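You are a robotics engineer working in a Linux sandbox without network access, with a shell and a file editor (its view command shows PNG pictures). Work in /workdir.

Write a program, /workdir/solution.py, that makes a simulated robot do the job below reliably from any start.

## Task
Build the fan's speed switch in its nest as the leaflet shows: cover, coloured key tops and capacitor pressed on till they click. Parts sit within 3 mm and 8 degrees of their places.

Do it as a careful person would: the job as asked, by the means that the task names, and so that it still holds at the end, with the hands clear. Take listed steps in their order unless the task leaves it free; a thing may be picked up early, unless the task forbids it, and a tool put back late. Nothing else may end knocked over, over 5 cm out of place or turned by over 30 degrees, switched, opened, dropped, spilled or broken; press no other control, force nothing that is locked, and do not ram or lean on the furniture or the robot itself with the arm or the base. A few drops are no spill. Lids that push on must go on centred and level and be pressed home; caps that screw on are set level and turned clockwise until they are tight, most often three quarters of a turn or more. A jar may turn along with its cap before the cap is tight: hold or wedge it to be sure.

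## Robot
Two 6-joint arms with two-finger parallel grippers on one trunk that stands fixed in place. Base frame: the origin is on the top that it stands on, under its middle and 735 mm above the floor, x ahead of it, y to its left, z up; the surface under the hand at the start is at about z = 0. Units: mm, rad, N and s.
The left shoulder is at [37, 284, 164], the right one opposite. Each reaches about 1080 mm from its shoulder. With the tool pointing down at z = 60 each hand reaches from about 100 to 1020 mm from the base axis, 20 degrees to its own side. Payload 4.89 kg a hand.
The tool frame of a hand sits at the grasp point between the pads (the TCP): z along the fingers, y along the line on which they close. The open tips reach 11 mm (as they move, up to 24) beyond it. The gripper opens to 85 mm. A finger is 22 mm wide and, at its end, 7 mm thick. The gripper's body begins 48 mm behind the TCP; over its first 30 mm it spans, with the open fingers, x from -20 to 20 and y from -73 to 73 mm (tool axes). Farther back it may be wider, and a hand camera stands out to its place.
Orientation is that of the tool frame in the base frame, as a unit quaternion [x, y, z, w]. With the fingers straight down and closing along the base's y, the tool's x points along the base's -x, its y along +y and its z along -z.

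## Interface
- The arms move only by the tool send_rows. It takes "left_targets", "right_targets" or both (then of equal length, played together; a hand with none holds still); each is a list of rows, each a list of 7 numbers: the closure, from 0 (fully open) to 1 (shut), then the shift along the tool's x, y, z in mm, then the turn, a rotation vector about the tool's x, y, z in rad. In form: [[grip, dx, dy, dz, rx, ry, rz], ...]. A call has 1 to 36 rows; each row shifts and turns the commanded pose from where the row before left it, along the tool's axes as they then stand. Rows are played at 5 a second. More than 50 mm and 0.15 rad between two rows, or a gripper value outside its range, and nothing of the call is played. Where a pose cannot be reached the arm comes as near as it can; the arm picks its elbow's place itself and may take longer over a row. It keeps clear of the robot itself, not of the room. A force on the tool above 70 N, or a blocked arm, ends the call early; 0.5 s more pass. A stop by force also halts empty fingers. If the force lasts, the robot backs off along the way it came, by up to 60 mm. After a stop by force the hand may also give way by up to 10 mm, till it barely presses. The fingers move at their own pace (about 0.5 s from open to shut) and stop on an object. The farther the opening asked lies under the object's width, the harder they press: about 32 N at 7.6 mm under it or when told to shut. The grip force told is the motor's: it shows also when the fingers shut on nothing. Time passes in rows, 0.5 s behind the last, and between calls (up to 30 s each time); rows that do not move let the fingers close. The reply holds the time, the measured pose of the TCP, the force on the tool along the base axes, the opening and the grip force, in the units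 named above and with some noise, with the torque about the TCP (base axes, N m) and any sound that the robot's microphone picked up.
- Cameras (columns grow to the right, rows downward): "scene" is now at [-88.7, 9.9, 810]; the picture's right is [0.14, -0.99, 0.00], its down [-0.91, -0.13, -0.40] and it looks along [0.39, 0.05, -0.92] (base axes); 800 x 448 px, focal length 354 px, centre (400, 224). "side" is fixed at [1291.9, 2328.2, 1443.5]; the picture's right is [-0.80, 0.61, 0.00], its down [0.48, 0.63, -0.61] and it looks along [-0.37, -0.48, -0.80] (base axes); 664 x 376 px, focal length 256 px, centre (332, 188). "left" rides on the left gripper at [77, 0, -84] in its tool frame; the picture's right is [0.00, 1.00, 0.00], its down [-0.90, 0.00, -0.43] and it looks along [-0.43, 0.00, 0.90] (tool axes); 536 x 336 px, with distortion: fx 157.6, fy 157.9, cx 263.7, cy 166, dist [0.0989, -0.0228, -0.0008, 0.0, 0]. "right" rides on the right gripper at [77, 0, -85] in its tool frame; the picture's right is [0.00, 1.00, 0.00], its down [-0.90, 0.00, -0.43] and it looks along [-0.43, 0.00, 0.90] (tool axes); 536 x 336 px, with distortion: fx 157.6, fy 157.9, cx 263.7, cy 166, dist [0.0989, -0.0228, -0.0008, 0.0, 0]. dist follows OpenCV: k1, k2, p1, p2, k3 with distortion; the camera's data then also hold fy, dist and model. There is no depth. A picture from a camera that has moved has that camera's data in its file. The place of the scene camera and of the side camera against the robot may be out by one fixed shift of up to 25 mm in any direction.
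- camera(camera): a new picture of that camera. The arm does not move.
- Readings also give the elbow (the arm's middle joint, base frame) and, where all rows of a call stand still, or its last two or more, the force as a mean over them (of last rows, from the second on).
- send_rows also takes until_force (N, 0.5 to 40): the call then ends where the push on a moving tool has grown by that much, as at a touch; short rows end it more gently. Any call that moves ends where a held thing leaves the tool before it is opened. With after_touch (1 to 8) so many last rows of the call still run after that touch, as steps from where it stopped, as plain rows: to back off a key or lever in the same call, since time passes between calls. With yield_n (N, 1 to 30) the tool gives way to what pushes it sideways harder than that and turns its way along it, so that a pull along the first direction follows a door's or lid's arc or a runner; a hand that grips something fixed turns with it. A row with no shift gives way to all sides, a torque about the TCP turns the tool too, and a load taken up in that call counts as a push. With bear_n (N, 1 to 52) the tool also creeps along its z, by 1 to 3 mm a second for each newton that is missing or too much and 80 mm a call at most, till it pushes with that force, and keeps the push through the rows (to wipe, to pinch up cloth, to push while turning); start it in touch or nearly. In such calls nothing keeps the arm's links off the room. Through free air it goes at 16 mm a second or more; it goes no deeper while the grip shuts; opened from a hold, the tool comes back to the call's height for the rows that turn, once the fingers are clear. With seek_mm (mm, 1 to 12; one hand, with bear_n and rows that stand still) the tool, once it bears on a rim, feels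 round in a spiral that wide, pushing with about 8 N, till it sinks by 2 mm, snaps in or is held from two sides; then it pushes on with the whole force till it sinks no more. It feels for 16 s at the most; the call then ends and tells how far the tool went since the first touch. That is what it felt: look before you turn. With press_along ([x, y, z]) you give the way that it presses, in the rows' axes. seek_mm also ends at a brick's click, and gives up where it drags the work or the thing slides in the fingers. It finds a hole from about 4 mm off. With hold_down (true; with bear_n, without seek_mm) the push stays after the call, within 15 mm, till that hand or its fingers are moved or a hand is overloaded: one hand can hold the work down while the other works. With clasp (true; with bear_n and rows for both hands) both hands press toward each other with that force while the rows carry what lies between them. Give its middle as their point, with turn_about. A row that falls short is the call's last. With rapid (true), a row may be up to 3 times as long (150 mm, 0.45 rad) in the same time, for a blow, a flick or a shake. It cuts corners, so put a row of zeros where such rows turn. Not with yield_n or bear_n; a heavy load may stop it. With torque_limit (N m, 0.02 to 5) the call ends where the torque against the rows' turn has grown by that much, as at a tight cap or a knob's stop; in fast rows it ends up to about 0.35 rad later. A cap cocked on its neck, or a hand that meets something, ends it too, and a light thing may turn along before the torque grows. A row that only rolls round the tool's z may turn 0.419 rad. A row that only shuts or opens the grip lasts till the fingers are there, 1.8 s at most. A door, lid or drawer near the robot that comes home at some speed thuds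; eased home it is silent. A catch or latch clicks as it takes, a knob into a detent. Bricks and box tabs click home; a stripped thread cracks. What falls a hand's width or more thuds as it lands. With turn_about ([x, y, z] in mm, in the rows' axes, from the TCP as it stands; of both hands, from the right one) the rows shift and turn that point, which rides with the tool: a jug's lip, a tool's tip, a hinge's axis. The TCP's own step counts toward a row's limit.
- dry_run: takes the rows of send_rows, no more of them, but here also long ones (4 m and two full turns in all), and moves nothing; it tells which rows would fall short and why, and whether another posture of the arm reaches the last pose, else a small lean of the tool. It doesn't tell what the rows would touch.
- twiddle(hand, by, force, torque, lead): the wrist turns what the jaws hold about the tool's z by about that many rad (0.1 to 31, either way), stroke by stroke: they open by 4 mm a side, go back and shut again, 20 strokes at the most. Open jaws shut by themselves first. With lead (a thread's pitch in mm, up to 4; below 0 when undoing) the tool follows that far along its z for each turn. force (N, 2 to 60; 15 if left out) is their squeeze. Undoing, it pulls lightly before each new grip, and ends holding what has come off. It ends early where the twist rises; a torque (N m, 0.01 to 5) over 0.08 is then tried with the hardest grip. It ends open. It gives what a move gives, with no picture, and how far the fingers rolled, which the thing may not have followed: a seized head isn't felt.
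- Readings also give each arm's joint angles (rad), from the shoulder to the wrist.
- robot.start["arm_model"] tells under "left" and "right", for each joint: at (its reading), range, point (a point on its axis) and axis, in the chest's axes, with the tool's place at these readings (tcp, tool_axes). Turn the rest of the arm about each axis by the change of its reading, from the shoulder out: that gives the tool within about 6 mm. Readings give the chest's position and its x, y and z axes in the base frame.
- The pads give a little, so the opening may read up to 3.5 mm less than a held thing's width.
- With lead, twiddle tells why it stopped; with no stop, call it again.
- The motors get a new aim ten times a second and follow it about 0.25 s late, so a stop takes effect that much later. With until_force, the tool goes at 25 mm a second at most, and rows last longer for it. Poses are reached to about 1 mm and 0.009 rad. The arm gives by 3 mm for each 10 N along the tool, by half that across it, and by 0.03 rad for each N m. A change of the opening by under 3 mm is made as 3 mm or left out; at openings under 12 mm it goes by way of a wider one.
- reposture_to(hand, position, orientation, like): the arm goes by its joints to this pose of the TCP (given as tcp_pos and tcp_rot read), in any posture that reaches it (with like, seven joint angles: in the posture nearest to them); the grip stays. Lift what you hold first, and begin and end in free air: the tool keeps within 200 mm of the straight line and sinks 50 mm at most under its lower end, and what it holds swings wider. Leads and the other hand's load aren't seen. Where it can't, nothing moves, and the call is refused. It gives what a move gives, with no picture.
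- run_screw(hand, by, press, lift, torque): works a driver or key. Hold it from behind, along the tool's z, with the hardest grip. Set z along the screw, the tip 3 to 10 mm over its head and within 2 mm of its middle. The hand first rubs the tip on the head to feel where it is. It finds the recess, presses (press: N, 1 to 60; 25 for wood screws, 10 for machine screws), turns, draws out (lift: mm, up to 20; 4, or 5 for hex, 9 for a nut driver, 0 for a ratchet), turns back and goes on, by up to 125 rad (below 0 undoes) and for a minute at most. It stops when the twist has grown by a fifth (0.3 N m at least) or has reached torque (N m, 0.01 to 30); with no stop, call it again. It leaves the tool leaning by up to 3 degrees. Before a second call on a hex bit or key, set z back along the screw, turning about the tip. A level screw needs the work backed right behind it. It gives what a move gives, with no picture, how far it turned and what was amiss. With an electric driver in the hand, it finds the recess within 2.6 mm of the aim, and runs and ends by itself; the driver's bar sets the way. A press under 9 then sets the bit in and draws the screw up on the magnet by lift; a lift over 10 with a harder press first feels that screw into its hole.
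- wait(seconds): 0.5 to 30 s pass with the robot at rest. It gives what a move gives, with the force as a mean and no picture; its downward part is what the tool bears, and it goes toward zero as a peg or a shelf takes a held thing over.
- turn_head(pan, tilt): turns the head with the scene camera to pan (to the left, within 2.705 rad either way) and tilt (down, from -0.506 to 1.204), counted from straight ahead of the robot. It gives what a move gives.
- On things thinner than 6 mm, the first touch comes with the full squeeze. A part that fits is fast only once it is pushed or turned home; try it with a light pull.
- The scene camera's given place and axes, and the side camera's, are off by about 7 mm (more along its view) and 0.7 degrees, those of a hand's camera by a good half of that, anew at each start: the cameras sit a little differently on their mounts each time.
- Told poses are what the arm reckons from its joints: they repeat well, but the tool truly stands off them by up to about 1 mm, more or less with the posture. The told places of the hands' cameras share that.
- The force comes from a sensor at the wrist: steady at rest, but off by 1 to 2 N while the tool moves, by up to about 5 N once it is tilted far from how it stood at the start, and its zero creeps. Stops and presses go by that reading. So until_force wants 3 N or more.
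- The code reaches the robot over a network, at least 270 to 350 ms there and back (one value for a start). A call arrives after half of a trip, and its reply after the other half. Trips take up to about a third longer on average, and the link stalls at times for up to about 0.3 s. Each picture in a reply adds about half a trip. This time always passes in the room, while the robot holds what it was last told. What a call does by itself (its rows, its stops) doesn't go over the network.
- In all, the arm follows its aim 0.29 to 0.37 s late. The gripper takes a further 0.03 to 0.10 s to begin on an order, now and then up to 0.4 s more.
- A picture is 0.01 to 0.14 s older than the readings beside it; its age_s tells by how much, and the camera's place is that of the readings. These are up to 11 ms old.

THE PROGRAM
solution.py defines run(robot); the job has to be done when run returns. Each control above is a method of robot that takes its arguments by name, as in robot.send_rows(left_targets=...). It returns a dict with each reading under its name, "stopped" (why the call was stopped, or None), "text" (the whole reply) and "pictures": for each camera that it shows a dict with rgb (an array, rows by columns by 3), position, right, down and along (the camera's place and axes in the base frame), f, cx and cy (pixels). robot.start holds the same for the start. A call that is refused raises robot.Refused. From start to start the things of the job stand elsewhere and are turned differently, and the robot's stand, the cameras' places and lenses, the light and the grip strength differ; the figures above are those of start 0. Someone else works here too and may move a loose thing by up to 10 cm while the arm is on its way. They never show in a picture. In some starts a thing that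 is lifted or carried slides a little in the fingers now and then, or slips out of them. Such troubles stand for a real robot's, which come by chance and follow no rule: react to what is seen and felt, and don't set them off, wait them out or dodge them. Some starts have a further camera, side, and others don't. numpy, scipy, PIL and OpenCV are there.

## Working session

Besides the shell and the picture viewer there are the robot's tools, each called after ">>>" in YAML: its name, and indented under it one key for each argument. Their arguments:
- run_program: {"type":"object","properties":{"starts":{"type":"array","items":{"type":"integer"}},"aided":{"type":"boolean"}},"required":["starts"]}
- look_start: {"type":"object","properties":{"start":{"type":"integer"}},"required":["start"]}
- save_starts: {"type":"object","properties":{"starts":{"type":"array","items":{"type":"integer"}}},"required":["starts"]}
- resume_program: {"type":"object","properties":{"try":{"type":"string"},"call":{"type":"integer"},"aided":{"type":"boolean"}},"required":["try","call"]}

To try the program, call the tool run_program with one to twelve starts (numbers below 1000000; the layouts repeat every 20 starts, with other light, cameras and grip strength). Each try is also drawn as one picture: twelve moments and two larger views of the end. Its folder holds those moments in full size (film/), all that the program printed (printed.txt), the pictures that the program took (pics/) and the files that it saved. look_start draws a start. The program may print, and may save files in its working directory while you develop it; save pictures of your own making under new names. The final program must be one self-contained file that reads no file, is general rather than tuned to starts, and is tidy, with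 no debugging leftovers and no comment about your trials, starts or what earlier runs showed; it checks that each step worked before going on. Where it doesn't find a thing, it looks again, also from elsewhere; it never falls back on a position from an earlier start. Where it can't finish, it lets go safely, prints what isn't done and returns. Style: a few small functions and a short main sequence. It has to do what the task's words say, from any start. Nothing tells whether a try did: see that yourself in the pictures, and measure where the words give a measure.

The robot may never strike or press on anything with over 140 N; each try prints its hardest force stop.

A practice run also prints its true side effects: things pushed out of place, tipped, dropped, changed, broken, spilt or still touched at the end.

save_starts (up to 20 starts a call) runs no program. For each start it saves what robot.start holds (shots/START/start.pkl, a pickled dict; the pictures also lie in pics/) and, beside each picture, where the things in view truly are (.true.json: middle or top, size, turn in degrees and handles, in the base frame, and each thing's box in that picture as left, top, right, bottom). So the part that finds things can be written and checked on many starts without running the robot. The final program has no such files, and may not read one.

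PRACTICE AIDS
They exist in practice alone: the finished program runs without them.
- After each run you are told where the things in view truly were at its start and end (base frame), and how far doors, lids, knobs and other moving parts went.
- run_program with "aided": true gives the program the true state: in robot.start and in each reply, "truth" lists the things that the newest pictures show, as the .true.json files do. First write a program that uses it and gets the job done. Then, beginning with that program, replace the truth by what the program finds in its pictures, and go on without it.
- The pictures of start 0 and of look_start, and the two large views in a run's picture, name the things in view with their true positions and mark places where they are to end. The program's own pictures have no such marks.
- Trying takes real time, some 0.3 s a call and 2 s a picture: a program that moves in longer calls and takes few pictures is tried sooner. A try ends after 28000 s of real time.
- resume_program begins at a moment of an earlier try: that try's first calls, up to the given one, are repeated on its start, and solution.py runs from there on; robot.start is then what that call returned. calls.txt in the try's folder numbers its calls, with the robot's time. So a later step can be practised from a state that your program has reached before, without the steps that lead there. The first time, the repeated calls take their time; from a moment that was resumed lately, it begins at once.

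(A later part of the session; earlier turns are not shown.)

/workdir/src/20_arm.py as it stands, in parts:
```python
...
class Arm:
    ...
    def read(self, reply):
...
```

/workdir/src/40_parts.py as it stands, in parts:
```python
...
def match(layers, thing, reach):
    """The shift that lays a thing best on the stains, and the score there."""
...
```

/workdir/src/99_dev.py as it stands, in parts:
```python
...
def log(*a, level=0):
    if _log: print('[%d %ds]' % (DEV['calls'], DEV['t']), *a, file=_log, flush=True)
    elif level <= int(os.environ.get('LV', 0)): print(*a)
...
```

```bash
cd /workdir; W=190 K=3 ./lg runs/021_start109 | grep -v "no reach" | sed -n '/capacitor (/,$p' | head -40; for s in 100 101 112; do echo == $s;  W=170 K=4 ./lg runs/021_start$s | grep -v "no reach" | sed -n '/capacitor (/,$p' | grep -v END; done
```

```text
[562 997s] capacitor ('x', 90) [420.7 352.6  20.1] 152.2 l 0.93 ERR [2.7 3.6 0.1] tilt 90
[567 1008s]   gripped left [418.6 348.6  23.1] yaw 62 pitch 60 gap 36.3 open 50 F [ 1.8  1.2 -1. ]
[569 1012s]   in hand v98 off [-0.8  0.4 -4.4] yaw -91.0 tilt 1 gap 36.1
[571 1017s]     down [0. 0.] left [-0.3 -0.2  8.6] F [0.8 0.4 0.8]
[573 1020s]     probe [ 361.  -134.7   41.6] F [ 0.1  1.3 10.4] T [16. 11. 15.]
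[574 1022s]     down [0. 0.] left [-0.2 -0.   4.6] F [ 1.1 -0.4  2.1]
[576 1025s]     probe [ 361.4 -134.9   39.6] F [-1.9 -0.1 14.7] T [15. 16. 25.]
[578 1028s]     probe [ 361.8 -134.8   39.5] F [-4.6  0.2 11.8] T [31. 13. 24.]
[580 1032s]     probe [ 361.7 -135.2   39.6] F [-1.5  1.8 12.8] T [31. 15. 24.]
   ...(5) [584 1039s]     probe [ 360.7 -134.9   39.7] F [ 0.8 -1.3 12.4] T [15.  5. 15.]
[602 1059s]   set aside True [264.5 -52.7  23.1] yaw -217 pitch 60 at [-0.1  0.9  2. ] gap 36.1
[611 1073s] capacitor ('x', 90) [261.8 -49.9  20.1] 234.4 l 0.95 ERR [-1.2  2.1  0.1] tilt 90
[616 1086s]   gripped left [265.4 -52.5  23.1] yaw -216 pitch 60 gap 36.1 open 50 F [ 0.2 -0.8  1.5]
[619 1097s]   in hand v101 off [-1.6  0.9 -5.1] yaw -91.0 tilt 1 gap 36.1
[621 1102s]     down [0. 0.] left [ 0.4 -0.4  7.3] F [ 0.8 -0.8  0.6]
[623 1105s]     probe [ 361.2 -134.8   42.7] F [-0.9  0.6 14.2] T [ 19. -11.   8.]
[625 1108s]     probe [ 361.6 -132.9   42.6] F [-1.6  2.3 14.4] T [ 26. -17.   5.]
[627 1112s]     probe [ 361.2 -135.2   42.7] F [-1.7  2.5 15. ] T [ 29. -23.   7.]
   ...(15) [651 1152s]     probe [ 361.  -130.9   40.4] F [0.3 0.1 8. ] T [27. 10. 10.]
[652 1154s]     down [0.  3.6] left [-0.1  3.3  4.7] F [ 1.3 -1.1  1.7]
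[654 1157s]     probe [ 361.8 -130.7   39.8] F [-1.5  3.8 14. ] T [45. -3. 14.]
[656 1160s]     probe [ 362.6 -131.1   42.3] F [-0.3  3.6 20.2] T [ 33. -17.   8.]
[658 1164s]     probe [ 361.8 -131.6   42.3] F [-0.1  4.  20.9] T [ 41. -11.   6.]
   ...(5) [662 1170s]     probe [ 360.  -131.1   40. ] F [-1.1  2.4 14.6] T [35. -1.  9.]
[680 1190s]   set aside True [264.7 -52.5  22.7] yaw -217 pitch 60 at [-0.1  0.6  3.1] gap 36.1
[689 1204s] capacitor ('x', 90) [262.6 -50.9  20.1] 233.1 l 0.95 ERR [-1.4  2.1  0.1] tilt 90
[694 1217s]   gripped left [266.2 -53.6  23.1] yaw -217 pitch 60 gap 36.1 open 50 F [ 0.3 -0.4  0.8]
[697 1229s]   in hand v104 off [-1.5 -2.  -3.9] yaw -90.0 tilt 0 gap 36.1
[699 1233s]     down [0. 0.] left [-0.4 -0.6  5.3] F [0.2 0.  1. ]
[701 1237s]     probe [ 361.5 -134.1   40.5] F [-3.1  2.9 16.2] T [ 28. -24.   1.]
[703 1240s]     probe [ 361.7 -133.5   40.5] F [-2.4  2.4 16.1] T [ 20. -19.   5.]
[705 1244s]     probe [ 361.7 -135.1   40.4] F [-0.3  3.4 16.3] T [ 17. -23.   4.]
   ...(15) [729 1284s]     probe [ 361.  -131.1   38.1] F [-0.6  1.1  9.6] T [15. -1.  3.]
[730 1285s]     down [0.  3.6] left [-0.1  3.   2.7] F [-1.   1.8 12. ]
[731 1286s]     press [ 361.1 -131.3   38.1] [-1.5  2.  14.8] False
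[732 1288s]     press [ 361.2 -131.4   38. ] [-1.9  0.1 17. ] False
[733 1289s]     press [ 361.3 -131.5   38. ] [-2.6  0.8 21.6] False
   ...(4) [734 1290s]     press [ 361.4 -131.5   38.1] [-3.1  1.6 24.4] False
[735 1291s]   seated [0.1 3.  2.8] click False
[741 1303s]     press [ 361.4 -131.6   57. ] [ 0.7 -2.2  2.5] False
== 100
[605 1059s] capacitor ('x', 90) [388.6 303.5  20. ] 281.5 l 0.91 ERR [-22.4 -59.5   0. ] tilt 90
[610 1071s]   gripped left [388.6 303.5  13.5] yaw 116 pitch 0 gap 0.0 open 54 F [ 0.7 -0.8  1.7]
[610 1071s]   not taken [0.5 0.2 0.1] 0.0
[619 1085s] capacitor ('x', 90) [408.4 362.1  20. ] 281.8 l 0.96 ERR [-2.6 -0.9  0. ] tilt 90
[624 1094s]   gripped left [408.4 362.1  13.5] yaw 12 pitch 0 gap 36.0 open 50 F [ 0.  -0.5  1.5]
[632 1104s]   set aside True [211.   -0.3  13.5] yaw -40 pitch 0 at [-0.7 -0.3  0.2] gap 36.0
[641 1115s] capacitor ('x', 90) [209.9  -0.5  20. ] 229.9 l 0.95 ERR [-2.1  1.5  0. ] tilt 90
[647 1129s]   gripped left [212.4  -2.5  22.2] yaw -220 pitch 52 gap 36.0 open 50 F [ 0.1 -1.   1.3]
[650 1140s]   in hand v98 off [-0.9  2.2 -3.3] yaw -91.0 tilt 4 gap 36.0
[652 1145s]     down [0. 0.] left [ 0.3 -0.6  7.9] F [0.6 0.4 1.9]
[654 1148s]     probe [310.1 -84.4  43.9] F [-1.2  2.6 17.7] T [53. 10.  8.]
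[656 1152s]     probe [310.  -83.2  44. ] F [-1.6  2.5 17.3] T [51.  8.  5.]
[658 1155s]     probe [310.4 -84.6  43.9] F [-1.6  2.8 16.5] T [40.  6.  4.]
[660 1158s]     probe [310.3 -85.3  43.7] F [-0.9  2.3 15.4] T [50. 13. 11.]
   ...(6) [664 1165s]     probe [310.6 -86.7  41.8] F [-1.2  1.4  9.4] T [25. -6.  3.]
[665 1167s]     down [ 0.  -2.7] left [ 0.1 -2.8  4. ] F [0.3 0.5 0.6]
[667 1170s]     probe [310.8 -86.6  36.8] F [-0.4  2.1  7.8] T [25.  3.  1.]
[668 1172s]     down [ 0.  -2.7] left [ 0.4 -2.6  0.5] F [-0.5  0.7  5.1]
[669 1173s]   seated [ 0.4 -2.5  0.5] click True
== 101
[629 1091s] capacitor ('x', 90) [411.6 429.6  19. ] 14.9 l 0.96 ERR [ 1.6 -3.4 -1. ] tilt 90
[634 1102s]   gripped left [410.4 433.9  22. ] yaw -75 pitch 60 gap 35.9 open 50 F [-0.7 -2.8  2.2]
[636 1109s]   in hand v120 off [-0.6 -0.7 -3.5] yaw -89.0 tilt 1 gap 35.9
[638 1113s]     down [0. 0.] left [0.5 0.2 8.4] F [-0.7  0.3  0.6]
[640 1116s]     probe [360.2 -34.9  40.6] F [-2.   1.4 10.2] T [ 19.  -5. -15.]
[641 1118s]     down [0. 0.] left [0.3 0.3 3.7] F [-0.4  0.  -0.9]
[643 1121s]     probe [359.7 -34.9  34.7] F [0.3 5.  8.6] T [ 33.  -8. -19.]
[644 1122s]     down [0. 0.] left [-0.2  0.   0.5] F [-1.5  4.2  4.9]
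[645 1123s]   seated [-0.3 -0.   0.4] click True
== 112
[502 802s] capacitor ('x', 90) [507.  201.5  19.6] 127.0 l 0.93 ERR [ 2.   1.5 -0.4] tilt 90
[507 812s]   gripped left [503.7 199.1  18.4] yaw -143 pitch 15 gap 36.1 open 50 F [-0.5  1.2 -0.4]
[515 822s]   set aside True [263.  -52.   18.2] yaw -37 pitch 15 at [ 0.2  0.2 -0. ] gap 36.1
[524 831s] capacitor ('x', 90) [260.2 -49.5  19.6] 232.0 l 0.95 ERR [-2.8  1.5 -0.4] tilt 90
[528 841s]     >> ['the left forearm leant on something, up to 10 N'] gap 50.4 tip [264.  -52.2  23. ]
[529 843s]     >> ['the left forearm leant on something, up to 37 N', 'hardest press of base, trunk or arm so far: 37 N'] gap 36.1 tip [264.2 -52.5  23.4]
[529 843s]   gripped left [263.7 -52.3  22.6] yaw -218 pitch 60 gap 36.1 open 50 F [-2.1  2.3  2.3]
[530 851s]     >> ['hardest press of base, trunk or arm so far: 37 N'] gap 36.1 tip [ 341.5 -120.1  107.6]
[531 854s]     >> ['hardest press of base, trunk or arm so far: 37 N'] gap 36.1 tip [ 360.5 -136.5   54.3]
[532 854s]   in hand v88 off [-0.5 -0.3 -3.3] yaw -90.0 tilt 0 gap 36.1
[533 856s]     >> ['hardest press of base, trunk or arm so far: 37 N'] gap 36.1 tip [ 359.8 -136.2   45.5]
[534 858s]     >> ['hardest press of base, trunk or arm so far: 37 N'] gap 36.1 tip [ 359.8 -136.1   41.8]
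[534 858s]     down [0. 0.] left [-0.2 -0.3  7.2] F [-0.1  0.9  1.1]
[535 859s]     >> ['hardest press of base, trunk or arm so far: 37 N'] gap 36.1 tip [ 359.8 -136.2   45.3]
[536 861s]     >> ['hardest press of base, trunk or arm so far: 37 N'] gap 36.1 tip [ 360.1 -136.1   39.2]
[536 861s]     probe [ 360.1 -136.1   39.2] F [-0.2  1.3  9.6] T [16.  5.  6.]
[537 863s]     >> ['hardest press of base, trunk or arm so far: 37 N'] gap 36.1 tip [ 360.  -136.3   38.7]
[537 863s]     down [0. 0.] left [-0.  -0.5  4.1] F [ 0.4 -0.2  1.6]
[538 864s]     >> ['hardest press of base, trunk or arm so far: 37 N'] gap 36.1 tip [ 360.1 -135.4   41.2]
[539 865s]     >> ['hardest press of base, trunk or arm so far: 37 N'] gap 36.1 tip [ 360.2 -135.7   35.9]
[539 865s]     probe [ 360.2 -135.7   35.9] F [-0.6  1.5  8. ] T [12.  2.  1.]
[540 867s]     >> ['hardest press of base, trunk or arm so far: 37 N'] gap 36.1 tip [ 360.3 -135.8   35.9]
[540 867s]     down [0. 0.] left [0.2 0.1 1.4] F [-0.7  0.7  5.9]
[541 868s]     >> ['hardest press of base, trunk or arm so far: 37 N'] gap 36.1 tip [ 360.2 -135.6   34.9]
[541 868s]     press [ 360.2 -135.6   34.9] [-0.5  1.2  8.4] True
[542 869s]     >> ['hardest press of base, trunk or arm so far: 37 N'] gap 36.1 tip [ 360.3 -135.6   34.9]
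[542 869s]   seated [0.2 0.3 0.4] click True
[543 870s]     >> ['hardest press of base, trunk or arm so far: 37 N'] gap 42.0 tip [ 360.3 -135.8   34.2]
[544 872s]     >> ['hardest press of base, trunk or arm so far: 37 N'] gap 42.0 tip [ 360.3 -135.5   59. ]
[546 873s]     >> ['hardest press of base, trunk or arm so far: 37 N'] gap 42.0 tip [ 359.7 -135.3   87.7]
[547 877s]     >> ['hardest press of base, trunk or arm so far: 37 N'] gap 0.0 tip [314.6 -70.4  89.2]
[549 881s]     >> ['hardest press of base, trunk or arm so far: 37 N'] gap 0.0 tip [401.1 400.3 250.1]
[550 883s]     >> ['hardest press of base, trunk or arm so far: 37 N'] gap 24.9 tip [ 400.7 -400.4  249.6]
```

```bash
cd /workdir; cat > tmp/sum.py <<'E'
import sys,re,glob
# one line a start: per part time and probes; then unusual events
for d in sys.argv[1:]:
    L=open(d+'/log.txt').read().split('\n'); parts=[]; ev=[]; t0=0
    for l in L:
        m=re.match(r'\[(\d+) (\d+)s\] (.*)',l)
        if not m: continue
        c,t,x=int(m[1]),int(m[2]),m[3]
        h=re.match(r"([a-z ]+) \('([xy])', (-?\d+)\) (.*)",x)
        if h:
            parts.append([h[1][:3],0,'' if h[3]=='0' or 'cap' in h[1] else 'L'])
            e=re.search(r'ERR \[([^\]]*)\] tilt (\d+)',x)
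            if e and 'cap' not in h[1]:
                v=list(map(float,e[1].split()))
                if max(abs(v[0]),abs(v[1]))>2 or (int(e[2])>20)!=(h[3]!='0'): ev.append(l[:130])
        elif 'probe' in x: parts[-1][1]+=1
        elif 'set aside' in x: parts[-1][2]+='s'
        elif 'seated' in x: parts[-1][2]+='+'
        elif 'pressed' in x: parts[-1][2]+='P'
        elif 'in hand' in x:
            v=list(map(float,re.search(r'off \[([^\]]*)\]',x)[1].split())); tl=int(re.search(r'tilt (\d+)',x)[1])
            if parts[-1][0]=='cap': v[2]+=4
            if max(abs(v[0]),abs(v[1]))>1.8 or abs(v[2])>2.5 or tl>2: ev.append(parts[-1][0]+' '+l[:120])
        elif any(k in x for k in ('>>','DROPPED','not taken','no view')): ev.append((parts[-1][0] if parts else '')+' '+l[:230])
    print(d.split('start')[1],'%ds'%t,' '.join('%s%s%s'%(p[0],p[1] or '',p[2]) for p in parts))
    for e in ev[:int(__import__('os').environ.get('E',6))]: print('      ',e)
E
python3 tmp/sum.py runs/021_*
```

```text
100 1182s con+ lat1+ sprs spr5+ sprs spr+ sprs spr+ sprs spr+ plu+ plus plu4+ plus plu+ plus plu+ cov+ red+ whi+ yel+ gre+ cap caps cap7+
       whi [541 953s]   in hand v85 off [0.6 0.3 3.3] yaw 16.0 tilt 1 gap 18.4
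       cap [610 1071s]   not taken [0.5 0.2 0.1] 0.0
       cap [650 1140s]   in hand v98 off [-0.9  2.2 -3.3] yaw -91.0 tilt 4 gap 36.0
101 1132s con+ lat+ spr1+ spr+ sprs spr+ sprs spr+ plu+ plu1+ plu+ plu+ cov1+ red+ whi+ yel+ gre+ cap2+
102 433s con+
103 438s con+
104 519s con2+ lat+ spr+ sprs spr+ spr+ spr
106 978s con+ lat2+ spr+ spr+ spr+ sprs spr+ plu+ plus plu+ plus plu+ plus plu+ cov1+ red+ whi+ yel+ gre gre gre gre
107 526s con+
109 1502s con+ lat1+ spr1+ spr+ spr+ spr+ plu+ plu1+ plu1+ plus plu+ cov11+ red+ whi+ yel+ gre+ cap6s cap20s cap15+P
       cap [697 1229s]   in hand v104 off [-1.5 -2.  -3.9] yaw -90.0 tilt 0 gap 36.1
110 475s con+
112 883s con1+ lat+ spr+ spr+ spr+ spr+ plu+ plu+ plu+ plus plu+ cov+ red+ whi+ yel1+ gre+ caps cap2+
       yel [456 734s]   in hand v80 off [-0.5 -0.1  1.5] yaw 4.0 tilt 4 gap 19.1
       cap [528 841s]     >> ['the left forearm leant on something, up to 10 N'] gap 50.4 tip [264.  -52.2  23. ]
       cap [529 843s]     >> ['the left forearm leant on something, up to 37 N', 'hardest press of base, trunk or arm so far: 37 N'] gap 36.1 tip [264.2 -52.5  23.4]
       cap [530 851s]     >> ['hardest press of base, trunk or arm so far: 37 N'] gap 36.1 tip [ 341.5 -120.1  107.6]
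       cap [531 854s]     >> ['hardest press of base, trunk or arm so far: 37 N'] gap 36.1 tip [ 360.5 -136.5   54.3]
       cap [533 856s]     >> ['hardest press of base, trunk or arm so far: 37 N'] gap 36.1 tip [ 359.8 -136.2   45.5]
114 692s con+ lat+ spr+ spr sprs spr+ spr sprs spr+ spr spr spr spr spr
115 631s con1+ lat+ spr1+ spr+ sprs spr1+ sprs spr1+ plu+ plu+ pluLs pluL
```

```bash
cd /workdir; wc -l src/*; cat build.sh; ls runs | tail -20
```

```text
   67 src/10_base.py
  107 src/20_arm.py
  146 src/30_view.py
  226 src/40_parts.py
  170 src/50_bench.py
  179 src/60_grasp.py
  144 src/70_fit.py
   47 src/99_dev.py
 1086 total
#!/bin/sh
# ./build.sh [final]
cd /workdir
if [ "$1" = final ]; then cat src/[1-8]*.py | grep -v '#DEV$' > solution.py; else cat src/[1-9]*.py > solution.py; fi
python3 -c "import solution" && wc -l solution.py
015_start16
016_start16
017_start12
017_start16
017_start7
018_start16
019_start2
020_start2
021_start100
021_start101
021_start102
021_start103
021_start104
021_start106
021_start107
021_start109
021_start110
021_start112
021_start114
021_start115
```

```bash
cd /workdir; cat src/10_base.py src/20_arm.py
```

```text
"""Builds the fan's speed switch in its nest, guided by the two hand cameras and by touch.

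Lengths are in mm and angles in degrees. A tool pose is the point between the shut fingertips
with a yaw and a pitch; at yaw 0 and pitch 0 the fingers point down and close along y.
"""
from collections import namedtuple
from itertools import islice

import cv2
import numpy as np
from scipy.optimize import least_squares
from scipy.spatial import ConvexHull
from scipy.spatial.transform import Rotation

UP = np.array([0.0, 0.0, 1.0])
TIP = 24.4              # the shut fingertips' reach beyond the TCP
BOARD_TOP = 12.0
SOCKET_HOLES = np.array([[-9.0, -82.0, 27.0], [9.0, -82.0, 27.0]])      # in the housing's frame

Pose = namedtuple("Pose", "tip yaw pitch")


class Failed(Exception):
    """The job cannot go on."""


def turn(axis, angle):
    return Rotation.from_euler(axis, angle, degrees=True).as_matrix()


def heading(yaw):
    return turn("z", yaw)[:, 0]


def azimuth(vector):
    return np.degrees(np.arctan2(vector[1], vector[0]))


def wrap(angle):
    return (angle + 180) % 360 - 180


def tool_axes(pose):
    return turn("z", pose.yaw) @ np.diag([-1.0, 1.0, -1.0]) @ turn("y", pose.pitch)


def tcp_of(pose):
    return pose.tip - TIP * tool_axes(pose)[:, 2]


def at_height(pose, z):
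    return pose._replace(tip=np.array([pose.tip[0], pose.tip[1], z]))


class Frame:
    """An upright frame: the housing's, with its origin on the table under the housing's middle."""

    def __init__(self, origin, yaw):
        self.origin, self.yaw = np.array(origin, float), yaw

    def world(self, points):
        return np.asarray(points, float) @ turn("z", self.yaw).T + self.origin

    def local(self, points):
        return (np.asarray(points, float) - self.origin) @ turn("z", self.yaw)


# ---------------------------------------------------------------- the arms

class Arm:
    """One arm with its gripper and camera. `pose` is what it was last told, `tip` where it is."""

    def __init__(self, robot, name):
        self.robot, self.name = robot, name
        self.side = 1 if name == "left" else -1
        self.base = np.array([60.0, 420.0 * self.side, 0.0])
        self.clicked = False
        self.read(robot.start)
        self.pose = self.measured_pose()
        self.opening = self.gap
        self.mount = None       # the camera's place and tilt on the hand
        self.site = None        # the housing's frame as this arm sees it

    def read(self, reply):
        self.tcp = np.array(reply[self.name + "_tcp_pos"], float)
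        self.axes = Rotation.from_quat(reply[self.name + "_tcp_rot"]).as_matrix()
        self.tip = self.tcp + TIP * self.axes[:, 2]
        self.force = np.array(reply[self.name + "_ft_force"], float)
        self.torque = np.array(reply[self.name + "_wrist_torque"], float)
        self.gap = reply[self.name + "_finger_gap"]
        self.clicked |= any(line.startswith("heard") and "snap" in line for line in reply.get("text", "").splitlines())

    def measured_pose(self):
        yaw = azimuth(self.axes[:, 1]) - 90
        return Pose(self.tip, wrap(yaw), np.degrees(np.arcsin(self.axes[2, 0])))

    def rows(self, poses, stride=40.0, swing=8.0):
        """Rows that lead from the commanded pose through the given ones."""
        rows, last = [], self.pose
        for goal in poses:
            start, shift = last, np.linalg.norm(tcp_of(goal) - tcp_of(last))
            angle = np.hypot(goal.yaw - last.yaw, goal.pitch - last.pitch)
            count = int(max(1, np.ceil(shift / stride), np.ceil(angle / swing)))
            for share in np.arange(1, count + 1) / count:
                step = Pose(*(a + share * (b - a) for a, b in zip(start, goal)))
                back = tool_axes(last).T
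                spin = Rotation.from_matrix(back @ tool_axes(step)).as_rotvec()
                rows.append([max(1 - self.opening / 85, 0), *(back @ (tcp_of(step) - tcp_of(last))), *spin])
                last = step
        return [[float(value) for value in row] for row in rows]

    def play(self, *poses, stride=40.0, **options):
        """Goes through the poses; False if the arm was stopped on the way."""
        rows = self.rows(poses, stride)
        for first in range(0, len(rows), 36):
            reply = self.robot.send_rows(**{self.name + "_targets": rows[first:first + 36]}, **options)
            self.read(reply)
            note(self, reply)  #DEV
            if reply["stopped"]:
                pose = self.measured_pose()
                turned = pose._replace(yaw=self.pose.yaw + wrap(pose.yaw - self.pose.yaw))
                self.pose = turned if poses[-1][1:] != self.pose[1:] else self.pose._replace(tip=self.tip)
                return False
        self.pose = poses[-1]
        return True

    def move(self, *poses, **options):
        """The same in free air, where the readings show how far the arm's aim has crept."""
        arrived = self.play(*poses, **options)
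        self.pose = self.pose._replace(tip=0.4 * self.pose.tip + 0.6 * self.tip)
        return arrived

    def facing(self, pose):
        """The same pose, with its yaw counted so that the wrist turns least from pointing away from the base."""
        outward = azimuth(pose.tip - self.base)
        return pose._replace(yaw=outward + wrap(pose.yaw - outward))

    def may_reach(self, pose):
        """Whether the fingertips, the camera and the wrist keep far enough from the arm's base."""
        points = pose.tip + np.array([[0, 0, 0], [88, 0, -110], [0, 0, -230]]) @ tool_axes(pose).T
        return (np.linalg.norm((points - self.base)[:, :2], axis=1) > (88, 100, 215)).all()

    def can_reach(self, *poses):
        rows = self.rows(poses, stride=120.0, swing=30.0)
        try:
            text = self.robot.dry_run(**{self.name + "_targets": rows})["text"]
            if "every row is in reach" not in text: log("    no reach", self.name, poses[-1].tip, "%.0f %.0f" % poses[-1][1:], [l for l in text.split("\n") if not l.startswith(("t:", "left_", "right_", "chest", "head")) and "joints allow" not in l], level=2)  #DEV
            return "every row is in reach" in text
        except self.robot.Refused:
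            return False

    @property
    def holding(self):
        return self.opening == 0 and self.gap > 1

    def jaws(self, opening):
        self.opening = opening
        self.play(self.pose)

    def rise(self, by):
        self.move(at_height(self.pose, self.pose.tip[2] + by), stride=8)

    def touch(self, pose, stride=1.0, force=3.0):
        """Creeps toward a pose till the tool meets something; True if it does."""
        return not self.play(pose, stride=stride, until_force=force)

    def look(self):
        view = View(self.robot.camera(camera=self.name)["pictures"][self.name], self.tcp, self.tip)
        if self.mount is None:
            self.mount = view.told_mount()
        keep(self, view)  #DEV
        return view.mounted(self.mount)
```

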